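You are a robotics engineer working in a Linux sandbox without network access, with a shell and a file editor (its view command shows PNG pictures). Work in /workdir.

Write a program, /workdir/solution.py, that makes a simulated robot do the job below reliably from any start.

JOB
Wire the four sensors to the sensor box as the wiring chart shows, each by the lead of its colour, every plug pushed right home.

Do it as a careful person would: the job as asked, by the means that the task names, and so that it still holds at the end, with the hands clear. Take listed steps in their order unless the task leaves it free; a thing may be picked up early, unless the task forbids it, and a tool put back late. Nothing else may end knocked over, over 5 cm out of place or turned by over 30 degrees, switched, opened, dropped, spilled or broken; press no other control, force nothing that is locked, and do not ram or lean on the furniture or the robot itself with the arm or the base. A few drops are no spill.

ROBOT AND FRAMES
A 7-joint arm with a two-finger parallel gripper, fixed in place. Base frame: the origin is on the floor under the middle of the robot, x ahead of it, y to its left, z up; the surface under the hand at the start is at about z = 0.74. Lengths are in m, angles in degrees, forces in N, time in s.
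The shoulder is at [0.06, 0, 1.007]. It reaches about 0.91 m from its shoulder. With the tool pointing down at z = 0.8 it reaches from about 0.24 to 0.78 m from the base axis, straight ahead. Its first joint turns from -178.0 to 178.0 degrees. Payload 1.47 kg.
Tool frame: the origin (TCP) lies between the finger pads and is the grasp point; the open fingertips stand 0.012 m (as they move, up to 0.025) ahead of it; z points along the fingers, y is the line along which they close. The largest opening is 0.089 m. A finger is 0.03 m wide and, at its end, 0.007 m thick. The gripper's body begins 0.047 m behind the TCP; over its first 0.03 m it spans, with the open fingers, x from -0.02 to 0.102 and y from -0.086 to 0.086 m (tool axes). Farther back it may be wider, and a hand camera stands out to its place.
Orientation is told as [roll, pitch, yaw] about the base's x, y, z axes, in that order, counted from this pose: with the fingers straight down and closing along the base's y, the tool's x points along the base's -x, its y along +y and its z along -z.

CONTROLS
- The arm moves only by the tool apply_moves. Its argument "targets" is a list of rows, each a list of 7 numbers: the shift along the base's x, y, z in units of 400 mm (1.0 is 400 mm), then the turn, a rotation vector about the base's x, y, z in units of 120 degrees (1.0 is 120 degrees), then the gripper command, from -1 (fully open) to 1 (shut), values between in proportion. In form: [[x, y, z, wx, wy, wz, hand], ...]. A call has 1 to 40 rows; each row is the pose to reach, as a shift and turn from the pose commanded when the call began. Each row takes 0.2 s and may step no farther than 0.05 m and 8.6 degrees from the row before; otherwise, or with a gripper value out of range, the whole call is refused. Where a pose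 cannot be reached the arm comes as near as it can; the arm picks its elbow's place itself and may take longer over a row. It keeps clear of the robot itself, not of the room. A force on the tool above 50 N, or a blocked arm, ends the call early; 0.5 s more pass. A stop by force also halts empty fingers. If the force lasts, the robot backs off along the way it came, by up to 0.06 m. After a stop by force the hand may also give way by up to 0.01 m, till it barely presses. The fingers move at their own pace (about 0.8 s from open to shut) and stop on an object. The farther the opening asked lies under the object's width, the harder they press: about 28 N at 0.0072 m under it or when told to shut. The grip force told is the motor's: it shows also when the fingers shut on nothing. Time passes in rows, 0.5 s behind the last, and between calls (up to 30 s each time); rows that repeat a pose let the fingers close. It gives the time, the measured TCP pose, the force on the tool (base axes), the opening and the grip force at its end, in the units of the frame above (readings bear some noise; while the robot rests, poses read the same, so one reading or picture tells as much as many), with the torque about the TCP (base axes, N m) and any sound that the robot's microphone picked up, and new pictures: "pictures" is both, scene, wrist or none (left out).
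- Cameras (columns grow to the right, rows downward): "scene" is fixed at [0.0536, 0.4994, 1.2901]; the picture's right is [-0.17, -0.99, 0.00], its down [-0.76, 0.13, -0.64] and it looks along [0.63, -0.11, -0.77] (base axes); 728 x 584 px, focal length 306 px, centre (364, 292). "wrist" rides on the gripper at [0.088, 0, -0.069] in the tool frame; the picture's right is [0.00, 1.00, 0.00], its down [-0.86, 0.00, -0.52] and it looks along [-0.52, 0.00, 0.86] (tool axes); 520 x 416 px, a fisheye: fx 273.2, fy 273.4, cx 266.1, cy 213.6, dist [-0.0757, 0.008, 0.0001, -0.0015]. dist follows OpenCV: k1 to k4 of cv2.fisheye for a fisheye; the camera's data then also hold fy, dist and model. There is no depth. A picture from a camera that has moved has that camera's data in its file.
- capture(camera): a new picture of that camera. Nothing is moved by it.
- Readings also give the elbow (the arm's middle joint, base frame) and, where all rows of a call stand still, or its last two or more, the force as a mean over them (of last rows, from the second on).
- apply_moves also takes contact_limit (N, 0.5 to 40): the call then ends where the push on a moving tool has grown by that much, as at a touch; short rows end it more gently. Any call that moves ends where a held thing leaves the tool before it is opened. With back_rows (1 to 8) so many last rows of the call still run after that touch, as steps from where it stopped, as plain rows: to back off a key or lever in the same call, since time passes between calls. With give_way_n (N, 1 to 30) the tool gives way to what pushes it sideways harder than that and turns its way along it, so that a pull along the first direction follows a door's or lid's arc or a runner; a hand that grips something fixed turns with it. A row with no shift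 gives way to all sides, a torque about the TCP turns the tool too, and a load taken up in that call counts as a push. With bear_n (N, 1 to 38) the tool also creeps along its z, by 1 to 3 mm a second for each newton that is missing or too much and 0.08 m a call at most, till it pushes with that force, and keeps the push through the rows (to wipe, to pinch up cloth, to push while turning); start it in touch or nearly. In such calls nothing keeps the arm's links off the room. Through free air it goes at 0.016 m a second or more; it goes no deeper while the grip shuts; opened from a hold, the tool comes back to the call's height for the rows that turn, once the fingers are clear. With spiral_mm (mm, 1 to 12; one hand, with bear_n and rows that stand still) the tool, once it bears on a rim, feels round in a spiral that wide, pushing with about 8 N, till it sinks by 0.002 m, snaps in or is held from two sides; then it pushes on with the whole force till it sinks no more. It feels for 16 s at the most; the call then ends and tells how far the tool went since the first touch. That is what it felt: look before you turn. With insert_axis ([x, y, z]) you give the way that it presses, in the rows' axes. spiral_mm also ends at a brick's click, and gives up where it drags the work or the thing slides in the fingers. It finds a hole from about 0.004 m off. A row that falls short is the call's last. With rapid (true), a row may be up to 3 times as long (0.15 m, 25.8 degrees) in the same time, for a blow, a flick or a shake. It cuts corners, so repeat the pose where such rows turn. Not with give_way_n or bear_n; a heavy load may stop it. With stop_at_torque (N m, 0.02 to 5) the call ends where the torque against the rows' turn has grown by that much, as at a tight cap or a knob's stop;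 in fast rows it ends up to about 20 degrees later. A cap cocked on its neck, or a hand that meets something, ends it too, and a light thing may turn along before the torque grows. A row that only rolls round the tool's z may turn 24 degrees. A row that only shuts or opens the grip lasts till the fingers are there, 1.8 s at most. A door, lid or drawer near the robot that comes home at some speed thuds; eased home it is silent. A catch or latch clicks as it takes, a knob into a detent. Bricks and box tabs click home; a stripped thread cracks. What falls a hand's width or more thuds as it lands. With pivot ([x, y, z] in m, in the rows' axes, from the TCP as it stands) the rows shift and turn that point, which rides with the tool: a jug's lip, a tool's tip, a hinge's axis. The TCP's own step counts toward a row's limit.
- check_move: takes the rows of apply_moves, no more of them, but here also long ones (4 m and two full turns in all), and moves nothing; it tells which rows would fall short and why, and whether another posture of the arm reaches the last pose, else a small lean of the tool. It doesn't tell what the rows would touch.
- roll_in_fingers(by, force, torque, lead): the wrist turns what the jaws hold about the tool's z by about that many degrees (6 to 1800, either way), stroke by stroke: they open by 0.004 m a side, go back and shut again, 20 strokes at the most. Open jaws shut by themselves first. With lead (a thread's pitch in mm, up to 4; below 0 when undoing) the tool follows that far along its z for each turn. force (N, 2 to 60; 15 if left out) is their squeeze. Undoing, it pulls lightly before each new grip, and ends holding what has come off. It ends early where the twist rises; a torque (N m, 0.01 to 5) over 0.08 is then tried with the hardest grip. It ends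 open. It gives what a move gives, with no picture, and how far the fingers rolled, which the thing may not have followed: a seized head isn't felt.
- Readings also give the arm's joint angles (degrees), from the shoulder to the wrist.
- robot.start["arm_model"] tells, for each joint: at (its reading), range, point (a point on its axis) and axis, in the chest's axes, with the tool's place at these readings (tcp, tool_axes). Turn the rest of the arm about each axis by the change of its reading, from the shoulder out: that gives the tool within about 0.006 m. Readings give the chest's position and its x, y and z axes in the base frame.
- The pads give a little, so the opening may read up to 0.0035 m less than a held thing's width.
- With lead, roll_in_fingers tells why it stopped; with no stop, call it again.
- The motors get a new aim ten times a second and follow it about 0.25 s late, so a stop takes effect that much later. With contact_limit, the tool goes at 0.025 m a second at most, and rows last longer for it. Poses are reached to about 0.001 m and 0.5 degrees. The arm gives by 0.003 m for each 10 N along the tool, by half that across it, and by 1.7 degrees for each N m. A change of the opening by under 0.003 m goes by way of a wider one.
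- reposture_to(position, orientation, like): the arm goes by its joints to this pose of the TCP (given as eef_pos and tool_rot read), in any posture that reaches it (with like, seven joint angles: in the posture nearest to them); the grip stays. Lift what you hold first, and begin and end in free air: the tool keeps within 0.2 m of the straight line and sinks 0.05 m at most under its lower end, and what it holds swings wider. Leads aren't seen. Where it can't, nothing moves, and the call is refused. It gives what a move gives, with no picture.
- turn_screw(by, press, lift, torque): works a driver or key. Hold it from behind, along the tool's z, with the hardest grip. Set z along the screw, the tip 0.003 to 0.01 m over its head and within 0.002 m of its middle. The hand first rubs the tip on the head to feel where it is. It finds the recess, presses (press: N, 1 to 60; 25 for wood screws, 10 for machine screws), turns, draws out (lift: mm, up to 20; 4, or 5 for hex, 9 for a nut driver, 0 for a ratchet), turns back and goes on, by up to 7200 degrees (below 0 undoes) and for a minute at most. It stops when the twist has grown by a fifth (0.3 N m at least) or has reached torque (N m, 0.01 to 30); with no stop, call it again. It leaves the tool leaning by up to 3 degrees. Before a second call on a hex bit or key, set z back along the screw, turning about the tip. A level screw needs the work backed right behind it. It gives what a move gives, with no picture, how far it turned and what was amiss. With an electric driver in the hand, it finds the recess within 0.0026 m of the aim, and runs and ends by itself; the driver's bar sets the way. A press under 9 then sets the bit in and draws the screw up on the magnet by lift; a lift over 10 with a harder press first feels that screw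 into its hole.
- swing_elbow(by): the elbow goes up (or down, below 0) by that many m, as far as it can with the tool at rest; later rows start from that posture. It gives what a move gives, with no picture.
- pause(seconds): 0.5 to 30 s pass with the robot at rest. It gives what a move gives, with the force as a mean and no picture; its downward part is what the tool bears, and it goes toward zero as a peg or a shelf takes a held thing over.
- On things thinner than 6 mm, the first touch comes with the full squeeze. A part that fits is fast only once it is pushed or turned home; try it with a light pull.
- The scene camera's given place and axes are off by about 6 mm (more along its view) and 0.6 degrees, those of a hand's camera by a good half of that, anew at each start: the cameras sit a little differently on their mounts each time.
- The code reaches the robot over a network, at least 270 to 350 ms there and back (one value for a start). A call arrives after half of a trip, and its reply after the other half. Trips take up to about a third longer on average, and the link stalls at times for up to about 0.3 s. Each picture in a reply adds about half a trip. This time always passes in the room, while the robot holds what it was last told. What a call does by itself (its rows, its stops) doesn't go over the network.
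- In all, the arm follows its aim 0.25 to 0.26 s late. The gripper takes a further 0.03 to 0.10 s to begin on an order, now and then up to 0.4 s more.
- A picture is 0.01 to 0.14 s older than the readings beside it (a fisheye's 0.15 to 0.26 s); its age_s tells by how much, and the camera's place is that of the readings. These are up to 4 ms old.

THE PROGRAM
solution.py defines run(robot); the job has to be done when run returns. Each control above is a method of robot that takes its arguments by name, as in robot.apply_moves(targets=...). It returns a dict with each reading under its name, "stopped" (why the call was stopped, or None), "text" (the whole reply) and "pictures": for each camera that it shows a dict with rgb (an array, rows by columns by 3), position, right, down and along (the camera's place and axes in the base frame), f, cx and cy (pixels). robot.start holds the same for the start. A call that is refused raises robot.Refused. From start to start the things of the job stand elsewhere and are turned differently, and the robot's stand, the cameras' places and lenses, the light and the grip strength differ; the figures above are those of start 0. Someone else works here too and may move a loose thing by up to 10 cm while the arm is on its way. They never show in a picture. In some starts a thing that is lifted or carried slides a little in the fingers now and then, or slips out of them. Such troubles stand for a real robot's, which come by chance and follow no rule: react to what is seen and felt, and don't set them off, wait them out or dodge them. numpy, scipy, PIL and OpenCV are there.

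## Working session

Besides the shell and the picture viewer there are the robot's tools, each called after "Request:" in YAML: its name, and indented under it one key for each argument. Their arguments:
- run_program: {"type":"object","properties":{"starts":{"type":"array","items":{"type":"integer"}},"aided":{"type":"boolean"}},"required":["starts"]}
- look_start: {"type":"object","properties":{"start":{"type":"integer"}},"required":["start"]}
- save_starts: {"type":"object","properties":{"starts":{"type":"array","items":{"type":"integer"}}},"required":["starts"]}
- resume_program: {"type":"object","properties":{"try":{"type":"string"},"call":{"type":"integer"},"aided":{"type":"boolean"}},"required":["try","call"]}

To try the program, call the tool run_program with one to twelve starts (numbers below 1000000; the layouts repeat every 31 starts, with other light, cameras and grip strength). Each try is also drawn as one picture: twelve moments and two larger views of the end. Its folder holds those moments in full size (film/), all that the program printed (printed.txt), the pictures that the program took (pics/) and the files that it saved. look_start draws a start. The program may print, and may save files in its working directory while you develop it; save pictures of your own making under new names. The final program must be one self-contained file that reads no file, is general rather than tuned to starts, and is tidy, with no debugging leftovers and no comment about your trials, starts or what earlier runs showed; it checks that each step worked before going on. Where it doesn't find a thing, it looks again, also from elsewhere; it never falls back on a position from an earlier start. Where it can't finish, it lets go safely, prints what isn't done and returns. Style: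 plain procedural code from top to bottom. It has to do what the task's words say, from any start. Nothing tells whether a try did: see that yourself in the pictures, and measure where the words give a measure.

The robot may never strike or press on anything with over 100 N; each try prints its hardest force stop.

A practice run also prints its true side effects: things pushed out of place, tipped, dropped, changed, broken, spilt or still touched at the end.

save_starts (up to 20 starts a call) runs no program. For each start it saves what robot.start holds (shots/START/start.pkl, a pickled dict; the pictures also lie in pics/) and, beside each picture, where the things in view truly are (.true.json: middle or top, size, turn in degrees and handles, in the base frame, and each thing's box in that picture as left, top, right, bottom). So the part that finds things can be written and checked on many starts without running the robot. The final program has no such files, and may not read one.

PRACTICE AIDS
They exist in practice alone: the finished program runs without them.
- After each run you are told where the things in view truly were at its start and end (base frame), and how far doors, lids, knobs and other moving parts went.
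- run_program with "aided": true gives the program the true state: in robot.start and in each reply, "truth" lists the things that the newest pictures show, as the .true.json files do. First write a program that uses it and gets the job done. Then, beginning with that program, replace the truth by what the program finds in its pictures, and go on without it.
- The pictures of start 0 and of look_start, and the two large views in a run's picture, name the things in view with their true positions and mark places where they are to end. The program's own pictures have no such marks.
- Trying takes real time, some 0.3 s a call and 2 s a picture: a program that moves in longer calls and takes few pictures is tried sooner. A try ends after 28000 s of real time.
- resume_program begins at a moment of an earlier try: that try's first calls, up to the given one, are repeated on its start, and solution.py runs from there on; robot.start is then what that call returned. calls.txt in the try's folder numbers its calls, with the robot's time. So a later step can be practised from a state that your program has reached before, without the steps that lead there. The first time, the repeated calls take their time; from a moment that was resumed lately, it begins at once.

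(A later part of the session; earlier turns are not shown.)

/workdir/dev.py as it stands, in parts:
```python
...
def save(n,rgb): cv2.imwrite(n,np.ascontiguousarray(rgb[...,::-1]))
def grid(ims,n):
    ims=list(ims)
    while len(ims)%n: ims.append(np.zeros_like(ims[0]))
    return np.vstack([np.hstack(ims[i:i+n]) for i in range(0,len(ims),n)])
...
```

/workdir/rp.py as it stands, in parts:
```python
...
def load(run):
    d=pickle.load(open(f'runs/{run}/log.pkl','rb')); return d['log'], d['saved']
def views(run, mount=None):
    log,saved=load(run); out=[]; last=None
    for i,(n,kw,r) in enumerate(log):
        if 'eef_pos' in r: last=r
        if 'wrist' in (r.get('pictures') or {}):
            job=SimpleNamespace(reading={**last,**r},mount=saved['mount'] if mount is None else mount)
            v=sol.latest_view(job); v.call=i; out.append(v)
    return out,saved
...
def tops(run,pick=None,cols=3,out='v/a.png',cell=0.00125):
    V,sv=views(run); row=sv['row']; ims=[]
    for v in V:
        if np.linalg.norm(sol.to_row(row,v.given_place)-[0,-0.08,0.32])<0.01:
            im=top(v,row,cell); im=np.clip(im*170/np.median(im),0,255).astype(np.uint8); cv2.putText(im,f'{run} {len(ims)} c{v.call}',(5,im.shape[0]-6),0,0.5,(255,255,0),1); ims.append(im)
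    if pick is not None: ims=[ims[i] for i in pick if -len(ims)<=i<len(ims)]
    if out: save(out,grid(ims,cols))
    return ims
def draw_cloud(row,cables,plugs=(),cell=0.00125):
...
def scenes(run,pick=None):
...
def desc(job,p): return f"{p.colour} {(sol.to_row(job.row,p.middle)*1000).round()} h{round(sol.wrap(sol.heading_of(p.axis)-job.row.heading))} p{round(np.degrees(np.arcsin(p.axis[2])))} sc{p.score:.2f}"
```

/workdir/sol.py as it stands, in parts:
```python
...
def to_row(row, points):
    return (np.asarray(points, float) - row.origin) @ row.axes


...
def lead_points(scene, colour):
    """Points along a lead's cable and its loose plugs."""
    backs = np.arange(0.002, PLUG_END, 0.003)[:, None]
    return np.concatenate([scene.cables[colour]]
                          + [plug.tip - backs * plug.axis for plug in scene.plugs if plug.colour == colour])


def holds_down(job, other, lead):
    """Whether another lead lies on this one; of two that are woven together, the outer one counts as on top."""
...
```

Request:
run_program:
  starts: [43,44,45,46,47,48,49,50,51]

```text
start 43: the program ran to its end; ended at 1188 s after 468 calls; force stops 0; side effects: none; picture: runs/020_start43/film.png
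truly, at the start (base frame, m): green lead middle [0.636, 0.116, 0.743]; green plug middle [0.562, 0.221, 0.747], turned -158.0 degrees; green plug middle [0.603, 0.241, 0.747], turned 27.0 degrees; yellow lead middle [0.616, 0.015, 0.743]; yellow plug middle [0.527, 0.108, 0.747], turned 38.0 degrees; yellow plug middle [0.566, 0.133, 0.747], turned 35.0 degrees; purple lead middle [0.311, 0.49, 0.743]; purple plug middle [0.384, 0.385, 0.747], turned -136.0 degrees; purple plug middle [0.416, 0.417, 0.747], turned -136.0 degrees; orange lead middle [0.359, 0.337, 0.743]; orange plug middle [0.459, 0.257, 0.747], turned 64.0 degrees; orange plug middle [0.481, 0.297, 0.747], turned 62.0 degrees
truly, at the end (base frame, m): green lead middle [0.399, 0.322, 0.766]; green plug middle [0.384, 0.49, 0.78], turned -52.0 degrees; green plug middle [0.565, 0.309, 0.78], turned -128.0 degrees; yellow lead middle [0.388, 0.311, 0.761]; yellow plug middle [0.444, 0.43, 0.78], turned -87.0 degrees; yellow plug middle [0.505, 0.369, 0.781], turned 140.0 degrees; purple lead middle [0.537, 0.162, 0.764]; purple plug middle [0.656, 0.218, 0.78], turned 130.0 degrees; purple plug middle [0.595, 0.279, 0.78], turned 84.0 degrees; orange lead middle [0.552, 0.172, 0.761]; orange plug middle [0.717, 0.157, 0.781], turned 53.0 degrees; orange plug middle [0.535, 0.338, 0.78], turned 133.0 degrees; blue case middle [0.785, -0.028, 0.748], turned -42.0 degrees; orange case middle [0.87, 0.057, 0.748], turned -49.0 degrees
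truly, parts that move: brown mailer left inner wall turns from 90 (shut) to 0 (open) degrees: -0 at the start, -0 to -0 on the way, -0 at the end; brown mailer left wall top turns from 90 (shut) to 0 (open) degrees: -0 at the start, -0 to -0 on the way, -0 at the end
0 yellow FLOW [ 111. -180.    7.] 78 0.0 
1 yellow BOX 1 [  94. -115.    8.] -54 0.0 
2 orange TRAY [   8. -121.    7.] -73 0.0 
3 orange BOX 2 [  9. -89.   8.] 47 0.0 
4 purple AIR [-134.  -91.    7.] -90 0.0 
5 purple BOX 4 [ 36. -60.   7.] 23 3.0 R
6 green DOOR [ 53. -72.   7.] 67 2.0 
7 green BOX 3 [-104. -135.    6.] -41 4.8 
   width 0.0001
8 green BOX 3 [ -91. -140.    6.] -61 5.9 
   short 0.0041
9 cable green [-163. -178.    5.] 0.026 0.5
   aside [-48. -15.   0.] 50
10 cable green [-187. -175.    4.] 0.028 0.4
   aside [-63.  -2.   0.] 0
11 green BOX 3 [-156. -153.    7.] -70 0.0 
12 press [0, 1, 2, 3, 4, 5, 6, 7] []
13 All four sensors are wired to the box.
[-0.3, -0.9, -0.4, -0.4, -0.6, 0.1, 0.7, 0.0] [11.1, 10.9, 11.5, 11.2, 11.2, 11.6, 11.3, 11.2]
cpu 65

start 44: the program ran to its end; ended at 1491 s after 565 calls; force stops 0; side effects: none; picture: runs/020_start44/film.png
truly, at the start (base frame, m): green lead middle [0.619, 0.086, 0.743]; green plug middle [0.526, 0.174, 0.747], turned -147.0 degrees; green plug middle [0.563, 0.201, 0.747], turned 38.0 degrees; yellow lead middle [0.526, 0.028, 0.743]; yellow plug middle [0.433, 0.116, 0.747], turned 40.0 degrees; yellow plug middle [0.471, 0.143, 0.747], turned 37.0 degrees; purple lead middle [0.29, 0.308, 0.743]; purple plug middle [0.341, 0.192, 0.747], turned 35.0 degrees; purple plug middle [0.38, 0.217, 0.747], turned -148.0 degrees; orange lead middle [0.254, 0.443, 0.743]; orange plug middle [0.327, 0.339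, 0.747], turned 45.0 degrees; orange plug middle [0.353, 0.364, 0.747], turned 43.0 degrees
truly, at the end (base frame, m): green lead middle [0.327, 0.323, 0.771]; green plug middle [0.313, 0.49, 0.78], turned 137.0 degrees; green plug middle [0.494, 0.309, 0.78], turned -52.0 degrees; yellow lead middle [0.311, 0.318, 0.765]; yellow plug middle [0.373, 0.43, 0.78], turned -156.0 degrees; yellow plug middle [0.435, 0.368, 0.78], turned -50.0 degrees; purple lead middle [0.468, 0.161, 0.759]; purple plug middle [0.586, 0.217, 0.78], turned -29.0 degrees; purple plug middle [0.524, 0.279, 0.78], turned 90.0 degrees; orange lead middle [0.477, 0.178, 0.772]; orange plug middle [0.464, 0.339, 0.78], turned 133.0 degrees; orange plug middle [0.646, 0.157, 0.781], turned 147.0 degrees; blue case middle [0.714, -0.028, 0.748], turned -42.0 degrees; orange case middle [0.799, 0.057, 0.748], turned -49.0 degrees
truly, parts that move: brown mailer left inner wall turns from 90 (shut) to 0 (open) degrees: -0 at the start, -0 to -0 on the way, -0 at the end; brown mailer left outer wall turns from 90 (shut) to 0 (open) degrees: -0 at the start, -0 to -0 on the way, -0 at the end; brown mailer left wall top turns from 90 (shut) to 0 (open) degrees: -0 at the start, -0 to -0 on the way, -0 at the end
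0 yellow FLOW [  87. -191.    7.] 81 0.0 
1 yellow BOX 1 [  -4. -122.    4.] -34 4.1 R
   width 0.0
2 cable yellow [-135. -214.    4.] 0.122 4.0
   aside [13. 13.  0.] 25
3 yellow BOX 1 [-39. -43.   6.] -29 0.0 
4 green DOOR [114. -69.   7.] 76 0.0 
5 cable green [-148. -230.    6.] 0.13 4.4
   aside [34. 42.  0.] 0
6 green BOX 3 [  44. -107.    5.] -66 0.0 
7 purple BOX 4 [  31. -173.    6.] -101 0.0 
8 purple AIR [225. -47.   5.] -22 0.0 
9 orange TRAY [ -92. -113.    7.] -90 0.2 
   carry stopped stopped in row 8: the force on the tool changed by [-127. -111.  185.]
   aside [133. -84.   0.] 0
   held back
10 orange TRAY [ -93. -109.    6.] -86 4.9 R
   carry stopped stopped in row 8: the force on the tool changed by [-128. -113.  189.]
   aside [124. -85.   0.] 0
   held back
11 orange TRAY [ -94. -110.    7.] -87 2.4 R
   carry stopped stopped in row 8: the force on the tool changed by [-128. -112.  194.]
   aside [125. -85.   0.] 0
   held back
12 orange TRAY [ -93. -109.    6.] -87 3.6 
   carry stopped stopped in row 8: the force on the tool changed by [-126. -109.  195.]
   aside [133. -85.   0.] 0
13 press [0] [(0, (-2.7, 0.64), 0.0099)]
   press 0 [-0.4  8.7 -0.5] 10.5 False
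14 orange BOX 2 [  42. -201.    4.] -114 0.0 
   peck 0 -1.2
15 orange TRAY [225. -52.   7.] -39 0.0 
16 press [0, 1, 2, 3, 4, 5, 6, 7] []
   press 4 [ 0.7  9.2 -1. ] 11.1 False
17 All four sensors are wired to the box.
[-0.7, -0.8, -0.1, -0.1, -0.2, 1.7, 0.8, 0.5] [10.7, 11.1, 11.2, 11.2, 11.1, 11.3, 11.3, 11.2]
cpu 85

start 45: the program ran to its end; ended at 1185 s after 466 calls; force stops 0; side effects: none; picture: runs/020_start45/film.png
truly, at the start (base frame, m): green lead middle [0.583, 0.2, 0.747]; green plug middle [0.497, 0.293, 0.747], turned 46.0 degrees; green plug middle [0.54, 0.312, 0.748], turned -16.0 degrees; yellow lead middle [0.516, 0.169, 0.743]; yellow plug middle [0.4, 0.225, 0.747], turned 60.0 degrees; yellow plug middle [0.424, 0.255, 0.747], turned 57.0 degrees; purple lead middle [0.301, 0.408, 0.743]; purple plug middle [0.412, 0.344, 0.747], turned 72.0 degrees; purple plug middle [0.428, 0.387, 0.747], turned 73.0 degrees; orange lead middle [0.184, 0.527, 0.743]; orange plug middle [0.292, 0.459, 0.747], turned 71.0 degrees; orange plug middle [0.309, 0.502, 0.747], turned 69.0 degrees
truly, at the end (base frame, m): green lead middle [0.308, 0.448, 0.766]; green plug middle [0.278, 0.596, 0.78], turned 140.0 degrees; green plug middle [0.458, 0.415, 0.781], turned 119.0 degrees; yellow lead middle [0.281, 0.418, 0.761]; yellow plug middle [0.338, 0.536, 0.78], turned -49.0 degrees; yellow plug middle [0.399, 0.474, 0.78], turned -164.0 degrees; purple lead middle [0.433, 0.266, 0.76]; purple plug middle [0.55, 0.324, 0.78], turned 56.0 degrees; purple plug middle [0.489, 0.385, 0.78], turned 131.0 degrees; orange lead middle [0.438, 0.287, 0.763]; orange plug middle [0.61, 0.264, 0.78], turned -47.0 degrees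; orange plug middle [0.429, 0.445, 0.78], turned -110.0 degrees; blue case middle [0.679, 0.078, 0.748], turned -42.0 degrees; orange case middle [0.764, 0.163, 0.748], turned -49.0 degrees
truly, parts that move: brown mailer left inner wall turns from 90 (shut) to 0 (open) degrees: -0 at the start, -0 to -0 on the way, -0 at the end; brown mailer left lid wing turns from 90 (shut) to 0 (open) degrees: 0 at the start, 0 to 0 on the way, 0 at the end; brown mailer left wall top turns from 90 (shut) to 0 (open) degrees: -0 at the start, -0 to -0 on the way, -0 at the end
0 orange BOX 2 [-122.  -50.    6.] -65 0.0 
1 orange TRAY [150. -87.   4.] -36 0.0 
   peck 0 2.2
2 press [7] [(7, (-0.1, 0.58), 0.0089)]
3 green DOOR [107. -76.   8.] 92 0.0 
4 green BOX 3 [-115.  -49.    7.] -52 0.0 
5 yellow BOX 1 [  83. -160.    8.] 99 0.3 
6 yellow FLOW [-257. -102.    7.] 43 0.0 
7 purple AIR [ 62. -88.   6.] -64 6.1 R
   carry stopped stopped in row 7: the force on the tool changed by [  34. -110.  173.]
   aside [55. 10.  0.] 0
   held back
8 purple AIR [109. -89.   6.] -46 0.0 
9 purple BOX 4 [ 82. -27.   7.] 7 0.0 
10 press [0, 1, 2, 3, 4, 5, 6, 7] []
   press 4 [-0.6  2.1  0.2] 10.8 False
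11 All four sensors are wired to the box.
[-0.5, -0.5, -0.4, -0.4, -0.8, 0.6, 0.7, -0.1] [10.6, 11.2, 11.3, 10.9, 10.8, 11.6, 11.4, 10.7]
cpu 60

start 46: the program ran to its end; ended at 686 s after 248 calls; force stops 0; side effects: st yellow lead a on the floor; st yellow lead b on the floor; picture: runs/020_start46/film.png
truly, at the start (base frame, m): green lead middle [0.541, 0.33, 0.744]; green plug middle [0.46, 0.401, 0.747], turned -121.0 degrees; green plug middle [0.483, 0.441, 0.747], turned 60.0 degrees; yellow lead middle [0.56, 0.266, 0.743]; yellow plug middle [0.433, 0.278, 0.747], turned 81.0 degrees; yellow plug middle [0.445, 0.322, 0.748], turned -14.0 degrees; purple lead middle [0.174, 0.51, 0.743]; purple plug middle [0.27, 0.424, 0.747], turned 60.0 degrees; purple plug middle [0.294, 0.463, 0.747], turned 61.0 degrees; orange lead middle [0.232, 0.572, 0.743]; orange plug middle [0.344, 0.51, 0.747], turned 73.0 degrees; orange plug middle [0.359, 0.553, 0.747], turned 72.0 degrees
truly, at the end (base frame, m): green lead middle [0.287, 0.514, 0.76]; green plug middle [0.278, 0.667, 0.78], turned 133.0 degrees; green plug middle [0.459, 0.486, 0.78], turned 138.0 degrees; yellow lead middle [0.259, 0.071, 0.035]; purple lead middle [0.428, 0.341, 0.763]; purple plug middle [0.55, 0.394, 0.78], turned 11.0 degrees; purple plug middle [0.488, 0.456, 0.78], turned 127.0 degrees; orange lead middle [0.444, 0.348, 0.766]; orange plug middle [0.61, 0.334, 0.78], turned -164.0 degrees; orange plug middle [0.429, 0.515, 0.78], turned 132.0 degrees; blue case middle [0.679, 0.148, 0.748], turned -42.0 degrees
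truly, parts that move: brown mailer left inner wall turns from 90 (shut) to 0 (open) degrees: -0 at the start, -0 to -0 on the way, -0 at the end; brown mailer left wall top turns from 90 (shut) to 0 (open) degrees: -0 at the start, -0 to -0 on the way, -0 at the end
0 purple AIR [ -44. -187.    5.] -77 0.0 
1 press [6] [(6, (-0.2, 0.53), 0.0087)]
2 purple BOX 4 [-10. -59.   6.] 29 0.0 
3 green DOOR [ 55. -83.   7.] 105 0.0 
4 green BOX 3 [ -59. -106.    7.] -30 0.0 
5 orange TRAY [-53. -69.   6.] -63 0.0 
   peck 0 -1.2
6 orange BOX 2 [  -8. -133.    7.] 64 0.0 
7 nothing to grip
8 nothing to grip
9 nothing to grip
10 nothing to grip
11 Not finished: no loose lead was found where it can be gripped. Without a plug: FLOW, BOX 1.
cpu 33

start 47: the program ran to its end; ended at 1167 s after 457 calls; force stops 0; side effects: none; picture: runs/020_start47/film.png
truly, at the start (base frame, m): green lead middle [0.678, 0.24, 0.743]; green plug middle [0.566, 0.286, 0.747], turned -113.0 degrees; green plug middle [0.582, 0.329, 0.747], turned 70.0 degrees; yellow lead middle [0.643, 0.139, 0.743]; yellow plug middle [0.521, 0.178, 0.747], turned 66.0 degrees; yellow plug middle [0.543, 0.218, 0.747], turned 63.0 degrees; purple lead middle [0.276, 0.401, 0.743]; purple plug middle [0.362, 0.307, 0.747], turned 54.0 degrees; purple plug middle [0.39, 0.344, 0.747], turned 55.0 degrees; orange lead middle [0.396, 0.505, 0.743]; orange plug middle [0.459, 0.393, 0.747], turned 42.0 degrees; orange plug middle [0.494, 0.422, 0.747], turned 40.0 degrees
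truly, at the end (base frame, m): green lead middle [0.394, 0.398, 0.762]; green plug middle [0.384, 0.56, 0.78], turned -117.0 degrees; green plug middle [0.565, 0.38, 0.781], turned 142.0 degrees; yellow lead middle [0.383, 0.388, 0.767]; yellow plug middle [0.506, 0.439, 0.78], turned 130.0 degrees; yellow plug middle [0.444, 0.5, 0.78], turned 134.0 degrees; purple lead middle [0.537, 0.233, 0.761]; purple plug middle [0.656, 0.289, 0.78], turned 5.0 degrees; purple plug middle [0.595, 0.35, 0.781], turned 104.0 degrees; orange lead middle [0.55, 0.244, 0.761]; orange plug middle [0.716, 0.229, 0.78], turned 123.0 degrees; orange plug middle [0.535, 0.409, 0.78], turned 138.0 degrees; blue case middle [0.785, 0.042, 0.748], turned -42.0 degrees; orange case middle [0.87, 0.127, 0.748], turned -49.0 degrees
truly, parts that move: brown mailer left inner wall turns from 90 (shut) to 0 (open) degrees: -0 at the start, -0 to -0 on the way, -0 at the end; brown mailer left wall top turns from 90 (shut) to 0 (open) degrees: -0 at the start, -0 to -0 on the way, -0 at the end
0 orange TRAY [-37. -85.   6.] -96 0.0 
1 orange BOX 2 [  -4. -103.    7.] 46 0.0 
2 green DOOR [ 64. -94.   8.] 115 0.0 
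3 green BOX 3 [-114. -140.    7.] -48 3.5 R
4 purple AIR [ -45. -209.    7.] -83 0.0 
5 purple BOX 4 [ 93. -25.   5.] 9 0.0 
6 cable yellow [ 208. -152.    4.] 0.062 1.7
   aside [-124.  -31.    0.] 0
7 yellow BOX 1 [ -11. -242.    8.] 130 0.0 
8 yellow FLOW [-189. -116.    3.] 17 2.5 
   width 0.0
9 cable yellow [-120. -210.    5.] 0.085 3.0
   aside [5. 5. 0.] -25
10 yellow FLOW [-160.  -75.    6.] 16 0.0 
11 press [0, 1, 2, 3, 4, 5, 6, 7] [(1, (-1.5, 0.66), 0.0089)]
   press 2 [-1.4  7.7 -1.2] 10.9 False
12 All four sensors are wired to the box.
[-1.1, -1.4, -0.6, -1.0, -0.9, -0.0, -0.5, -0.9] [10.4, 10.3, 10.9, 10.8, 10.9, 10.9, 11.0, 10.6]
cpu 57

start 48: the program ran to its end; ended at 1029 s after 416 calls; force stops 0; side effects: none; picture: runs/020_start48/film.png
truly, at the start (base frame, m): green lead middle [0.557, 0.258, 0.743]; green plug middle [0.438, 0.307, 0.747], turned -125.0 degrees; green plug middle [0.463, 0.346, 0.747], turned 59.0 degrees; yellow lead middle [0.5, 0.159, 0.743]; yellow plug middle [0.394, 0.231, 0.747], turned 50.0 degrees; yellow plug middle [0.426, 0.264, 0.747], turned 46.0 degrees; purple lead middle [0.226, 0.379, 0.743]; purple plug middle [0.314, 0.286, 0.747], turned 55.0 degrees; purple plug middle [0.342, 0.323, 0.747], turned 56.0 degrees; orange lead middle [0.239, 0.535, 0.743]; orange plug middle [0.336, 0.452, 0.747], turned 62.0 degrees; orange plug middle [0.359, 0.492, 0.747], turned 61.0 degrees; blue case middle [0.679, 0.078, 0.748], turned -42.0 degrees
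truly, at the end (base frame, m): green lead middle [0.293, 0.428, 0.766]; green plug middle [0.278, 0.596, 0.78], turned -29.0 degrees; green plug middle [0.458, 0.415, 0.781], turned 144.0 degrees; yellow lead middle [0.28, 0.419, 0.76]; yellow plug middle [0.338, 0.536, 0.78], turned 154.0 degrees; yellow plug middle [0.4, 0.474, 0.78], turned 135.0 degrees; purple lead middle [0.432, 0.268, 0.76]; purple plug middle [0.55, 0.324, 0.78], turned 122.0 degrees; purple plug middle [0.489, 0.385, 0.78], turned 9.0 degrees; orange lead middle [0.446, 0.278, 0.76]; orange plug middle [0.61, 0.263, 0.78], turned -13.0 degrees; orange plug middle [0.429, 0.445, 0.78], turned 134.0 degrees; blue case middle [0.679, 0.078, 0.748], turned -42.0 degrees; orange case middle [0.764, 0.163, 0.748], turned -49.0 degrees
truly, parts that move: brown mailer left inner wall turns from 90 (shut) to 0 (open) degrees: -0 at the start, -0 to -0 on the way, -0 at the end; brown mailer left wall top turns from 90 (shut) to 0 (open) degrees: -0 at the start, -0 to -0 on the way, -0 at the end
0 yellow FLOW [  78. -192.    6.] 90 0.0 
1 yellow BOX 1 [  7. -63.   7.] -29 0.0 
2 orange TRAY [-66. -70.   7.] -75 0.0 
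   nose (0, 0, 0) [6.7 0.3 2.4]
3 orange BOX 2 [   6. -112.    7.] 54 0.0 
4 green DOOR [  56. -113.    7.] 102 0.0 
5 green BOX 3 [ -85. -144.    5.] -53 0.6 
6 purple BOX 4 [  29. -161.    6.] -82 0.0 
7 purple AIR [173. -24.   6.] -13 1.0 
8 press [0, 1, 2, 3, 4, 5, 6, 7] []
9 All four sensors are wired to the box.
[-0.1, 0.0, 0.1, 0.4, -0.4, 0.7, 0.2, 0.5] [11.7, 12.0, 11.7, 11.8, 11.4, 11.7, 11.0, 11.5]
cpu 40

start 49: the program ran to its end; ended at 1375 s after 549 calls; force stops 0; side effects: none; picture: runs/020_start49/film.png
truly, at the start (base frame, m): green lead middle [0.582, 0.172, 0.744]; green plug middle [0.472, 0.239, 0.747], turned 51.0 degrees; green plug middle [0.497, 0.267, 0.747], turned 49.0 degrees; yellow lead middle [0.587, 0.103, 0.744]; yellow plug middle [0.458, 0.102, 0.747], turned 81.0 degrees; yellow plug middle [0.468, 0.146, 0.747], turned -100.0 degrees; purple lead middle [0.226, 0.335, 0.743]; purple plug middle [0.3, 0.23, 0.747], turned 47.0 degrees; purple plug middle [0.332, 0.263, 0.747], turned 48.0 degrees; orange lead middle [0.336, 0.391, 0.743]; orange plug middle [0.413, 0.288, 0.747], turned 50.0 degrees; orange plug middle [0.444, 0.322, 0.747], turned 48.0 degrees; wiring chart middle [0.743, 0.426, 0.873], turned -65.0 degrees
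truly, at the end (base frame, m): green lead middle [0.328, 0.324, 0.77]; green plug middle [0.494, 0.309, 0.78], turned -40.0 degrees; green plug middle [0.313, 0.49, 0.78], turned 133.0 degrees; yellow lead middle [0.313, 0.316, 0.762]; yellow plug middle [0.373, 0.43, 0.78], turned -80.0 degrees; yellow plug middle [0.435, 0.368, 0.78], turned 139.0 degrees; purple lead middle [0.467, 0.161, 0.76]; purple plug middle [0.585, 0.218, 0.78], turned 129.0 degrees; purple plug middle [0.524, 0.279, 0.78], turned 135.0 degrees; orange lead middle [0.479, 0.171, 0.769]; orange plug middle [0.645, 0.158, 0.781], turned -30.0 degrees; orange plug middle [0.465, 0.338, 0.78], turned 133.0 degrees; blue case middle [0.714, -0.028, 0.748], turned -42.0 degrees; orange case middle [0.799, 0.057, 0.748], turned -49.0 degrees
truly, parts that move: brown mailer left inner wall turns from 90 (shut) to 0 (open) degrees: -0 at the start, -0 to -0 on the way, -0 at the end; brown mailer left wall top turns from 90 (shut) to 0 (open) degrees: -0 at the start, -0 to -0 on the way, -0 at the end
0 yellow FLOW [ 120. -205.    8.] 126 0.0 
1 yellow BOX 1 [  69. -111.   12.] -50 0.5 
2 purple AIR [ -31. -199.    6.] -89 0.4 
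3 afresh purple
   pulled [ -1.6 -25.4   0.3] 0.0148
4 press [6] [(6, (-0.0, 0.57), 0.0085)]
5 purple BOX 4 [ 83. -89.   7.] 32 6.3 R
   no nose 0.0144
   peck 1.5 0.5
   no snap 0.023282820753641905
6 purple BOX 4 [46. -3.  8.] 13 0.0 
   peck 0 -1.2
7 cable green [ 116. -162.    8.] 0.087 2.6
   aside [-14.  -5.   0.] 50
8 green DOOR [ -32. -172.    7.] 85 0.0 
9 green BOX 3 [   5. -117.    7.] -49 0.0 
10 orange TRAY [  4. -92.   6.] -89 0.4 
11 orange BOX 2 [ 90. -89.   6.] 35 0.0 
12 press [0, 1, 2, 3, 4, 5, 6, 7] []
13 All four sensors are wired to the box.
[-0.5, -0.6, -0.3, -0.3, -0.4, 0.4, 0.4, -0.1] [11.6, 10.9, 11.1, 11.2, 10.9, 11.3, 10.4, 11.0]
cpu 67

start 50: the program ran to its end; ended at 1584 s after 618 calls; force stops 0; side effects: none; picture: runs/020_start50/film.png
truly, at the start (base frame, m): green lead middle [0.566, 0.204, 0.743]; green plug middle [0.445, 0.247, 0.747], turned -123.0 degrees; green plug middle [0.468, 0.287, 0.747], turned 62.0 degrees; yellow lead middle [0.416, 0.169, 0.743]; yellow plug middle [0.305, 0.234, 0.747], turned 53.0 degrees; yellow plug middle [0.335, 0.269, 0.747], turned 50.0 degrees; purple lead middle [0.179, 0.463, 0.743]; purple plug middle [0.206, 0.339, 0.747], turned 24.0 degrees; purple plug middle [0.249, 0.354, 0.747], turned 27.0 degrees; orange lead middle [0.179, 0.541, 0.745]; orange plug middle [0.24, 0.429, 0.748], turned 22.0 degrees; orange plug middle [0.282, 0.462, 0.747], turned 41.0 degrees; blue case middle [0.643, 0.042, 0.748], turned -42.0 degrees; orange case middle [0.728, 0.127, 0.748], turned -49.0 degrees; brown mailer left inner wall middle [0.728, -0.019, 0.741], turned to -0.0 degrees (shut 90.0, open 0.0)
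truly, at the end (base frame, m): green lead middle [0.258, 0.394, 0.761]; green plug middle [0.242, 0.561, 0.781], turned -88.0 degrees; green plug middle [0.424, 0.38, 0.78], turned 139.0 degrees; yellow lead middle [0.242, 0.391, 0.762]; yellow plug middle [0.303, 0.5, 0.78], turned -44.0 degrees; yellow plug middle [0.364, 0.439, 0.781], turned 138.0 degrees; purple lead middle [0.399, 0.229, 0.761]; purple plug middle [0.515, 0.288, 0.78], turned -30.0 degrees; purple plug middle [0.453, 0.35, 0.78], turned 131.0 degrees; orange lead middle [0.411, 0.242, 0.766]; orange plug middle [0.574, 0.229, 0.78], turned -46.0 degrees; orange plug middle [0.394, 0.409, 0.779], turned 151.0 degrees; blue case middle [0.643, 0.042, 0.748], turned -42.0 degrees; orange case middle [0.728, 0.127, 0.748], turned -49.0 degrees
truly, parts that move: brown mailer left inner wall turns from 90 (shut) to 0 (open) degrees: -0 at the start, -0 to -0 on the way, -0 at the end; brown mailer left wall top turns from 90 (shut) to 0 (open) degrees: -0 at the start, -0 to -0 on the way, -0 at the end
0 green DOOR [ 104. -102.    8.] 105 0.0 
1 green BOX 3 [ -25. -122.    5.] -56 0.0 
2 orange TRAY [-117. -113.    7.] -94 1.1 
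3 orange BOX 2 [ 85. -53.   8.] 25 0.0 
4 purple AIR [ -58. -214.    7.] -119 5.0 
   no nose 0.0146
   no hole [-0.6 -6.2 -3.9]
   aside [ -5. -14.   0.] -50
5 purple BOX 4 [ 54. -75.   7.] 16 0.0 
6 purple AIR [223. -93.   7.] -50 6.1 
   carry stopped stopped in row 13: the force on the tool changed b [156. -87. 120.]
   aside [-27.  -1.   0.] 0
   held back
7 press [7] [(7, (1.5, 0.04), 0.0096)]
   empty 7
8 orange TRAY [ 87. -68.  19.] 4 1.5 
9 afresh purple
   pulled [ -0.4 -24.3   0.2] 0.0149
   peck 0 2.2
10 purple AIR [167. -11.   7.] -10 3.0 
11 cable yellow [ 124. -150.    5.] 0.064 3.3
   aside [-32. -38.   0.] 0
   held back
12 yellow FLOW [ -69. -197.    7.] 92 0.0 
   peck 0 2.2
13 yellow BOX 1 [ -89. -117.    6.] 20 0.1 
   peck 0 -1.2
14 press [0, 1, 2, 3, 4, 5, 6, 7] []
   press 0 [-0.7  9.5 -3.1] 11.8 False
   press 2 [ 0.5  9.1 -0.6] 11.3 False
15 All four sensors are wired to the box.
[-0.3, -0.8, -0.4, -0.7, -0.4, -0.0, 0.4, 0.3] [11.8, 11.2, 11.3, 11.1, 11.2, 11.6, 11.5, 11.5]
cpu 72

start 51: the program ran to its end; ended at 1246 s after 489 calls; force stops 0; side effects: none; picture: runs/020_start51/film.png
truly, at the start (base frame, m): green lead middle [0.694, 0.113, 0.745]; green plug middle [0.631, 0.224, 0.747], turned 21.0 degrees; green plug middle [0.678, 0.242, 0.747], turned 13.0 degrees; yellow lead middle [0.706, 0.085, 0.745]; yellow plug middle [0.578, 0.111, 0.748], turned 66.0 degrees; yellow plug middle [0.601, 0.154, 0.748], turned -19.0 degrees; purple lead middle [0.303, 0.418, 0.745]; purple plug middle [0.377, 0.311, 0.748], turned -66.0 degrees; purple plug middle [0.399, 0.34, 0.748], turned 16.0 degrees; orange lead middle [0.396, 0.354, 0.743]; orange plug middle [0.496, 0.273, 0.747], turned -119.0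 degrees; orange plug middle [0.518, 0.314, 0.747], turned 60.0 degrees
truly, at the end (base frame, m): green lead middle [0.438, 0.357, 0.765]; green plug middle [0.419, 0.525, 0.78], turned -52.0 degrees; green plug middle [0.6, 0.344, 0.78], turned 156.0 degrees; yellow lead middle [0.418, 0.353, 0.761]; yellow plug middle [0.479, 0.465, 0.78], turned -177.0 degrees; yellow plug middle [0.541, 0.404, 0.78], turned 135.0 degrees; purple lead middle [0.573, 0.196, 0.762]; purple plug middle [0.691, 0.253, 0.78], turned 132.0 degrees; purple plug middle [0.63, 0.315, 0.78], turned 135.0 degrees; orange lead middle [0.584, 0.208, 0.767]; orange plug middle [0.751, 0.193, 0.78], turned 145.0 degrees; orange plug middle [0.571, 0.374, 0.78], turned 111.0 degrees; blue case middle [0.82, 0.007, 0.748], turned -42.0 degrees; orange case middle [0.905, 0.092, 0.748], turned -49.0 degrees
truly, parts that move: brown mailer left inner wall turns from 90 (shut) to 0 (open) degrees: -0 at the start, -0 to -0 on the way, -0 at the end; brown mailer left wall top turns from 90 (shut) to 0 (open) degrees: -0 at the start, -0 to -0 on the way, -0 at the end
0 purple AIR [ -88. -198.    5.] -90 1.9 
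1 purple BOX 4 [  9. -94.   7.] 40 5.2 R
2 yellow FLOW [ 144. -207.    8.] 113 0.0 
3 yellow BOX 1 [-102. -114.    3.] -20 0.5 
4 orange TRAY [  21. -132.    7.] -70 0.0 
5 orange BOX 2 [ -43. -126.    7.] 59 0.0 
6 cable green [182. -99.   5.] 0.039 1.4
   aside [-130.  -95.    0.] 25
   held back
7 cable green [ 114. -161.    9.] 0.026 0.6
   aside [-72. -24.   0.] 50
   held back
8 press [7] [(7, (-3.0, 0.65), 0.01)]
   press 7 [ 0.8  7.2 -0.9] 9.7 False
9 cable green [ 176. -101.    4.] 0.058 1.3
   aside [-119.  -90.    0.] 50
   held back
10 cable green [ 101. -132.   19.] 0.026 0.4
   aside [-68. -58.   0.] 50
11 green BOX 3 [ -42. -199.    5.] 104 0.0 
12 green DOOR [-253.  -49.    3.] 31 0.0 
13 press [0, 1, 2, 3, 4, 5, 6, 7] []
   press 3 [ 0.   9.  -2.3] 10.6 False
14 All four sensors are wired to the box.
[-0.1, -0.5, -0.2, -0.2, -0.4, 0.8, 0.3, -0.2] [11.1, 11.5, 11.2, 10.6, 11.4, 11.1, 11.1, 10.5]
cpu 71
```

View /workdir/runs/020_start46/film.png

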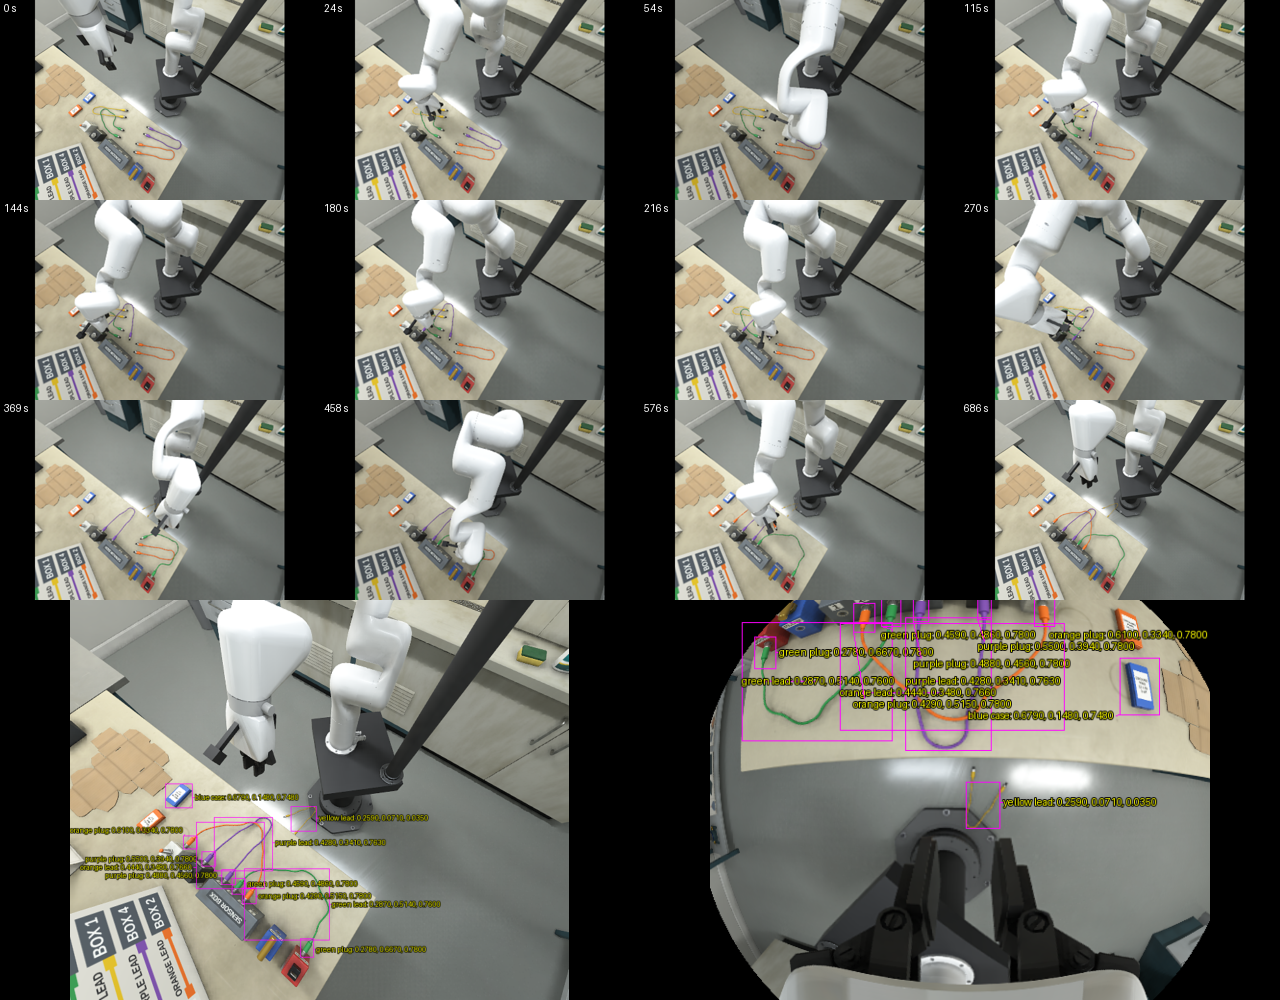

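```bash
cd /workdir && cat rp.py | head -120; ls runs/020_start46 runs/020_start46/film; sed -n 1,70p runs/020_start46/calls.txt | cut -c1-160
```

```text
import pickle, numpy as np, cv2, importlib
from types import SimpleNamespace
import sol
from dev import save, grid
def load(run):
    d=pickle.load(open(f'runs/{run}/log.pkl','rb')); return d['log'], d['saved']
def views(run, mount=None):
    log,saved=load(run); out=[]; last=None
    for i,(n,kw,r) in enumerate(log):
        if 'eef_pos' in r: last=r
        if 'wrist' in (r.get('pictures') or {}):
            job=SimpleNamespace(reading={**last,**r},mount=saved['mount'] if mount is None else mount)
            v=sol.latest_view(job); v.call=i; out.append(v)
    return out,saved
def top(view,row,cell=0.00125,z=0.005):
    g=sol.plane_points(sol.from_row(row,[-0.33,0.04,z]),cell*row.axes[:,0],-cell*row.axes[:,1],int(0.68/cell),int(0.35/cell))
    return sol.sample(view.rgb,sol.project(view,g))
def tops(run,pick=None,cols=3,out='v/a.png',cell=0.00125):
    V,sv=views(run); row=sv['row']; ims=[]
    for v in V:
        if np.linalg.norm(sol.to_row(row,v.given_place)-[0,-0.08,0.32])<0.01:
            im=top(v,row,cell); im=np.clip(im*170/np.median(im),0,255).astype(np.uint8); cv2.putText(im,f'{run} {len(ims)} c{v.call}',(5,im.shape[0]-6),0,0.5,(255,255,0),1); ims.append(im)
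    if pick is not None: ims=[ims[i] for i in pick if -len(ims)<=i<len(ims)]
    if out: save(out,grid(ims,cols))
    return ims
def draw_cloud(row,cables,plugs=(),cell=0.00125):
    im=np.full((int(0.35/cell),int(0.68/cell),3),255,np.uint8); h=im.copy()
    for c,P in cables.items():
        for p in sol.to_row(row,P):
            q=(int((p[0]+0.33)/cell),int((0.04-p[1])/cell))
            cv2.circle(im,q,1,sol.LEADS[c][0],-1)
            col=cv2.applyColorMap(np.uint8([[min(255,max(0,p[2]/0.05*255))]]),cv2.COLORMAP_JET)[0,0][::-1]
            cv2.circle(h,q,1,tuple(int(x) for x in col),-1)
    for pl in plugs:
        a,b=[(int((p[0]+0.33)/cell),int((0.04-p[1])/cell)) for p in sol.to_row(row,[pl.tip-0.054*pl.axis,pl.tip])]
        cv2.arrowedLine(im,a,b,(0,0,0),1)
    return im,h
WIRING={'green': (0, 4), 'yellow': (1, 2), 'purple': (6, 5), 'orange': (7, 3)}
OWNER={s:c for c,ss in WIRING.items() for s in ss}
def scenes(run,pick=None):
    V,sv=views(run); row=sv['row']; n=-1
    for i,v in enumerate(V):
        if np.linalg.norm(sol.to_row(row,v.given_place)-[0,-0.08,0.32])<0.01:
            n+=1
            if pick is not None and n not in pick: continue
            job=SimpleNamespace(row=row,bench_rgb=None,sockets=sv['sockets'],plugged=dict(OWNER),seat={},missed=[],wiring=WIRING,moves=dict.fromkeys(sol.LEADS,0),setbacks=dict.fromkeys(sol.LEADS,0))
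            vs=[sol.colour_view(job,w) for w in V[i-1:i+2]]
            job.plugged={s:c for s,c in OWNER.items() if sol.is_seated(job,vs,s)}
            vs=[sol.mark_free(job,w) for w in vs]
            plugs=[p for c in sol.LEADS for p in sol.find_plugs(job,vs,c)]
            yield n,job,SimpleNamespace(views=vs,plugs=plugs,cables={c:sol.find_cable(job,vs,c,plugs) for c in sol.LEADS})
def desc(job,p): return f"{p.colour} {(sol.to_row(job.row,p.middle)*1000).round()} h{round(sol.wrap(sol.heading_of(p.axis)-job.row.heading))} p{round(np.degrees(np.arcsin(p.axis[2])))} sc{p.score:.2f}"
runs/020_start46:
calls.txt
film
film.png
log.pkl
pics
printed.txt
solution.py

runs/020_start46/film:
00_0s.png
01_24s.png
02_54s.png
03_115s.png
04_144s.png
05_180s.png
06_216s.png
07_270s.png
08_369s.png
09_458s.png
10_576s.png
11_686s.png
1 4.0 s reposture_to
2 6.2 s apply_moves
3 9.5 s apply_moves
4 12.4 s apply_moves
5 14.7 s apply_moves
6 17.9 s apply_moves
7 21.1 s apply_moves
8 24.3 s apply_moves
9 27.7 s apply_moves
10 30.0 s apply_moves
11 34.2 s apply_moves
12 39.0 s reposture_to
13 40.6 s apply_moves
14 43.2 s apply_moves
15 45.8 s apply_moves
16 54.3 s reposture_to
17 56.3 s apply_moves
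18 58.0 s apply_moves
19 59.3 s apply_moves
20 61.4 s apply_moves
21 63.0 s apply_moves
22 65.2 s apply_moves
23 96.8 s apply_moves
24 115.3 s apply_moves
25 116.9 s apply_moves
26 120.5 s apply_moves
27 121.9 s apply_moves
28 123.1 s apply_moves
29 124.3 s apply_moves
30 125.6 s apply_moves
31 128.6 s apply_moves
32 130.5 s apply_moves
33 132.3 s apply_moves
34 134.1 s apply_moves
35 135.9 s apply_moves
36 137.7 s apply_moves
37 139.2 s apply_moves
38 140.6 s apply_moves
39 142.8 s apply_moves
40 144.1 s apply_moves
41 145.9 s apply_moves
42 148.2 s reposture_to
43 149.9 s apply_moves
44 152.5 s apply_moves
45 155.1 s apply_moves
46 160.7 s reposture_to
47 162.2 s apply_moves
48 163.6 s apply_moves
49 164.8 s apply_moves
50 167.0 s apply_moves
51 168.6 s apply_moves
52 170.0 s apply_moves
53 172.6 s apply_moves
54 174.4 s apply_moves
55 176.3 s apply_moves
56 178.1 s apply_moves
57 179.9 s apply_moves
58 181.3 s apply_moves
59 182.7 s apply_moves
60 184.2 s apply_moves
61 186.0 s apply_moves
62 187.4 s apply_moves
63 189.3 s apply_moves
64 191.5 s reposture_to
65 193.1 s apply_moves
66 195.8 s apply_moves
67 198.4 s apply_moves
68 204.7 s reposture_to
69 206.7 s apply_moves
70 208.5 s apply_moves
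```

```bash
cd /workdir && python3 -c "
import rp
rp.tops('020_start46',pick=[0,2,3,4],cols=2,cell=0.001)
log,sv=rp.load('020_start46')
import sol,numpy as np
for i,(n,kw,r) in enumerate(log):
    if 66<=i<=80 and 'eef_pos' in r: print(i,n,round(r['time_s'],1),(sol.to_row(sv['row'],r['eef_pos'])*1000).round(),r['ft_force'],r.get('heard'),r['stopped'],r['gripper_width'])
for n,job,sc in rp.scenes('020_start46',pick=[3]):
    for p in sc.plugs: print(rp.desc(job,p))
    pts={c:sol.lead_points(sc,c) for c in ('green','yellow','orange')}
    for a,b in (('green','yellow'),('yellow','green')):
        o,l=pts[a],pts[b]
        above, below = np.nonzero(sol.cdist(o[:, :2], l[:, :2]) < 0.008)
        print(a,'on',b,sol.holds_down(job,o,l),len(above),np.clip(o[above, 2] - l[below, 2], -0.005, 0.005).sum() / (len(above) + 10))
    im,h=rp.draw_cloud(job.row,sc.cables,sc.plugs,cell=0.001)
    rp.save('v/b.png',rp.grid([im,h],2))
"
```

```text
66 apply_moves 195.8 [  -4. -157.  239.] [-0.6, 0.4, 0.5] None None 0.0263
67 apply_moves 198.4 [ 133. -250.  205.] [-0.2, -0.5, 0.6] None None 0.0263
68 reposture_to 204.7 [  8. -92. 178.] [-0.2, -0.2, -0.6] None None 0.0263
69 apply_moves 206.7 [ 10. -91.  89.] [-0.3, -0.4, 0.2] None None 0.0263
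70 apply_moves 208.5 [  12. -104.   65.] [-0.1, -0.1, 0.4] None None 0.0263
71 apply_moves 209.7 [  15. -104.   67.] [0.4, 0.3, 0.4] None None 0.0263
72 apply_moves 211.9 [ 10. -98.  43.] [0.1, 0.6, -0.1] None None 0.0263
73 apply_moves 213.8 [  8. -91.  29.] [-0.4, 0.6, -0.3] None None 0.0263
74 apply_moves 216.0 [  8. -91.  29.] [0.0, 1.2, 0.1] None None 0.0146
75 apply_moves 223.6 [ 62. -86. 102.] [-1.2, -0.1, 0.2] None None 0.0146
76 apply_moves 225.2 [ 63. -87. 102.] [-0.2, -0.7, -1.3] None None 0.0146
77 apply_moves 228.7 [ 64. -45.  60.] [0.2, -0.5, -0.1] None None 0.0146
78 apply_moves 230.1 [ 63. -39.  62.] [-0.1, -0.2, -0.7] None None 0.0146
79 apply_moves 231.4 [ 63. -40.  62.] [1.0, -0.2, 1.2] None None 0.0146
80 apply_moves 234.2 [ 63. -33.  62.] [-0.8, 0.1, -0.9] None stopped in row 10: the force on the tool changed by as much as was asked; the commanded pose now lies on the row's line, as far along as the tool got 0.0146
green [ 75. -30.   7.] h106 p1 sc0.87
green [ 87. -74.   8.] h105 p-1 sc0.70
yellow [ 132. -139.    9.] h119 p-3 sc0.93
yellow [ 154. -179.    8.] h119 p0 sc0.64
orange [-83. -84.   7.] h-63 p-2 sc0.92
orange [-103.  -42.    7.] h-63 p-2 sc0.91
green on yellow True 128 0.0009347826086956466
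yellow on green False 128 -0.0009347826086956466
```

View /workdir/v/a.png

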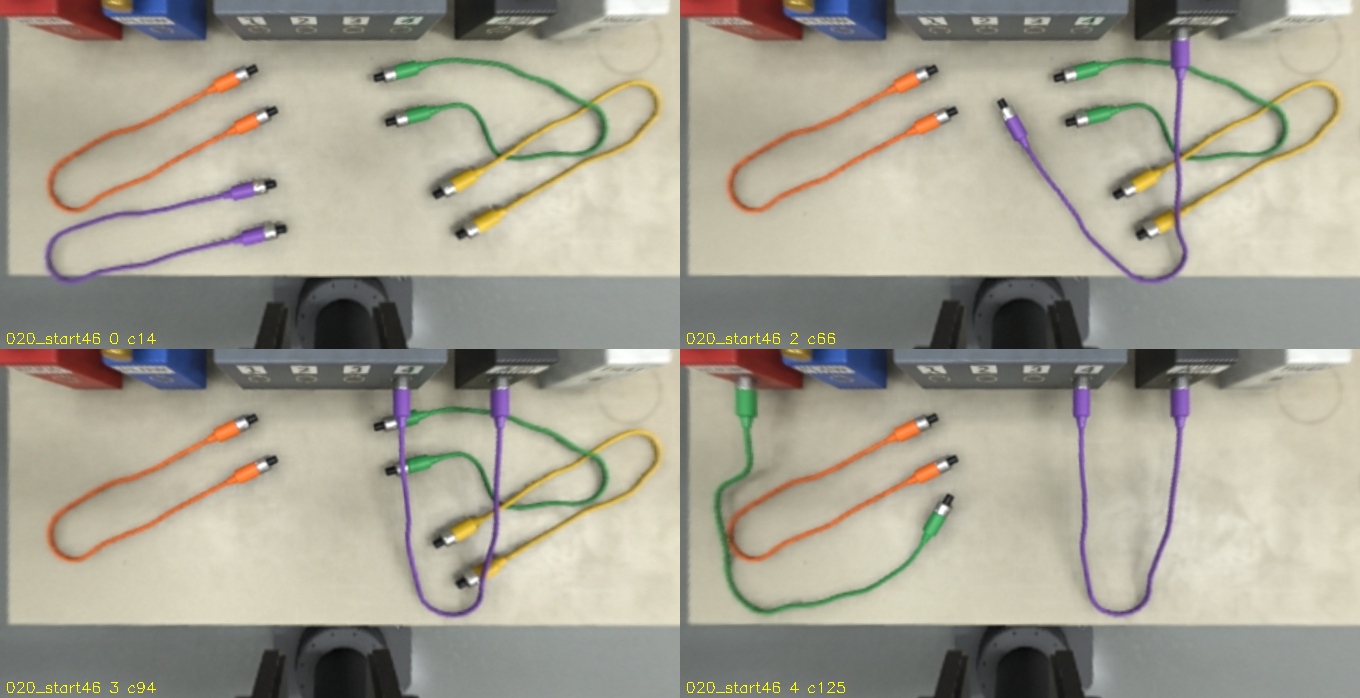

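```bash
cd /workdir && python3 -c "
import rp
log,sv=rp.load('020_start46')
import sol,numpy as np
for i,(n,kw,r) in enumerate(log):
    if 95<=i<=110 and 'eef_pos' in r: print(i,n,round(r['time_s'],1),(sol.to_row(sv['row'],r['eef_pos'])*1000).round(),r['ft_force'],r.get('heard'),str(r['stopped'])[:40],r['gripper_width'],len(kw.get('targets',[])))
print([ (i,r['heard']) for i,(n,kw,r) in enumerate(log) if r.get('heard')])
"; python3 - <<'EOF'
import cv2
ims=[cv2.imread(f'/workdir/runs/020_start46/film/{n}') for n in ('07_270s.png','08_369s.png')]
print(ims[0].shape)
cv2.imwrite('/workdir/v/c.png',cv2.hconcat(ims))
EOF
```

```text
95 apply_moves 262.8 [ 129. -251.  208.] [-0.2, -0.4, -0.3] None None 0.0256 8
96 reposture_to 269.6 [ 91. -73. 179.] [-0.2, 0.0, 0.3] None None 0.0256 0
97 apply_moves 271.6 [ 91. -73.  86.] [0.3, -0.3, 0.5] None None 0.0256 6
98 apply_moves 273.4 [105. -71.  68.] [0.3, -0.5, 0.4] None None 0.0256 3
99 apply_moves 274.6 [103. -70.  66.] [0.1, 0.2, -0.3] None None 0.0256 2
100 apply_moves 276.8 [ 95. -74.  43.] [-0.8, 0.0, -0.1] None None 0.0256 7
101 apply_moves 278.4 [ 90. -73.  29.] [-0.5, -0.3, -0.6] None None 0.0256 4
102 apply_moves 280.6 [ 90. -73.  29.] [0.0, -0.3, 0.4] None None 0.0146 5
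103 apply_moves 312.2 [-36. -54. 428.] [0.1, 0.7, -0.2] thud None 0.0146 36
104 apply_moves 330.6 [-235.  -88.  103.] [0.1, -0.5, 0.7] None None 0.0146 20
105 apply_moves 332.2 [-236.  -86.  101.] [-0.1, -0.6, -0.2] None None 0.0146 4
106 apply_moves 335.7 [-234.  -46.   62.] [0.4, -0.2, -0.1] None None 0.0146 7
107 apply_moves 337.1 [-236.  -40.   62.] [-0.5, -1.0, 0.0] None None 0.0146 3
108 apply_moves 338.3 [-235.  -39.   62.] [0.1, -0.3, 0.1] None None 0.0146 2
109 apply_moves 339.5 [-235.  -40.   61.] [-0.4, 0.1, 0.0] None None 0.0146 2
110 apply_moves 340.7 [-235.  -39.   62.] [0.7, 0.3, 0.4] None None 0.0146 2
[(34, 'snap'), (85, 'snap'), (103, 'thud'), (115, 'snap'), (145, 'snap'), (188, 'snap'), (221, 'snap')]
(400, 640, 3)
```

View /workdir/v/b.png

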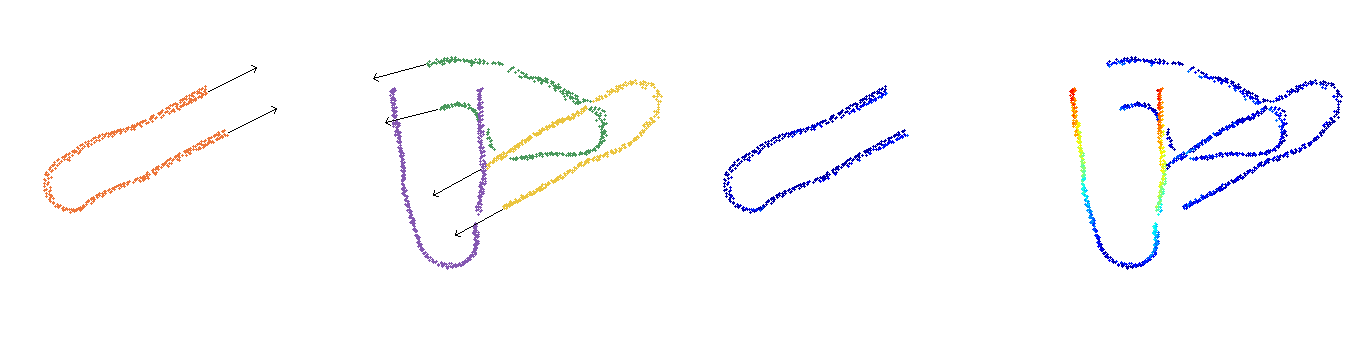

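```bash
cd /workdir && nproc && ls -d runs/01[4-7]_* runs/020_* | wc -l && cat > t.py <<'EOF'
import rp, sol, numpy as np, glob, pickle, os, re
from multiprocessing import Pool
def one(run):
    if os.path.exists(f'runs/{run}/scenes.pkl'): return run
    out=[]
    for n,job,sc in rp.scenes(run):
        out.append(dict(n=n,plugged=job.plugged,plugs=sc.plugs,cables=sc.cables,call=sc.views[1].call,row=job.row))
    pickle.dump(out,open(f'runs/{run}/scenes.pkl','wb')); return run
if __name__=='__main__':
    runs=[os.path.basename(p) for p in sorted(glob.glob('runs/01[4-7]_*')+glob.glob('runs/020_*'))]
    with Pool(int(os.environ.get('N',4))) as p:
        for r in p.imap_unordered(one,runs): print(r,end=' ',flush=True)
EOF
OMP_NUM_THREADS=1 OPENBLAS_NUM_THREADS=1 N=$(nproc) timeout 570 python3 t.py
```

```text
2
42
014_start0 014_start1 014_start3 014_start4 014_start6 014_start7 014_start8 014_start9 015_start10 015_start11 015_start12 
```

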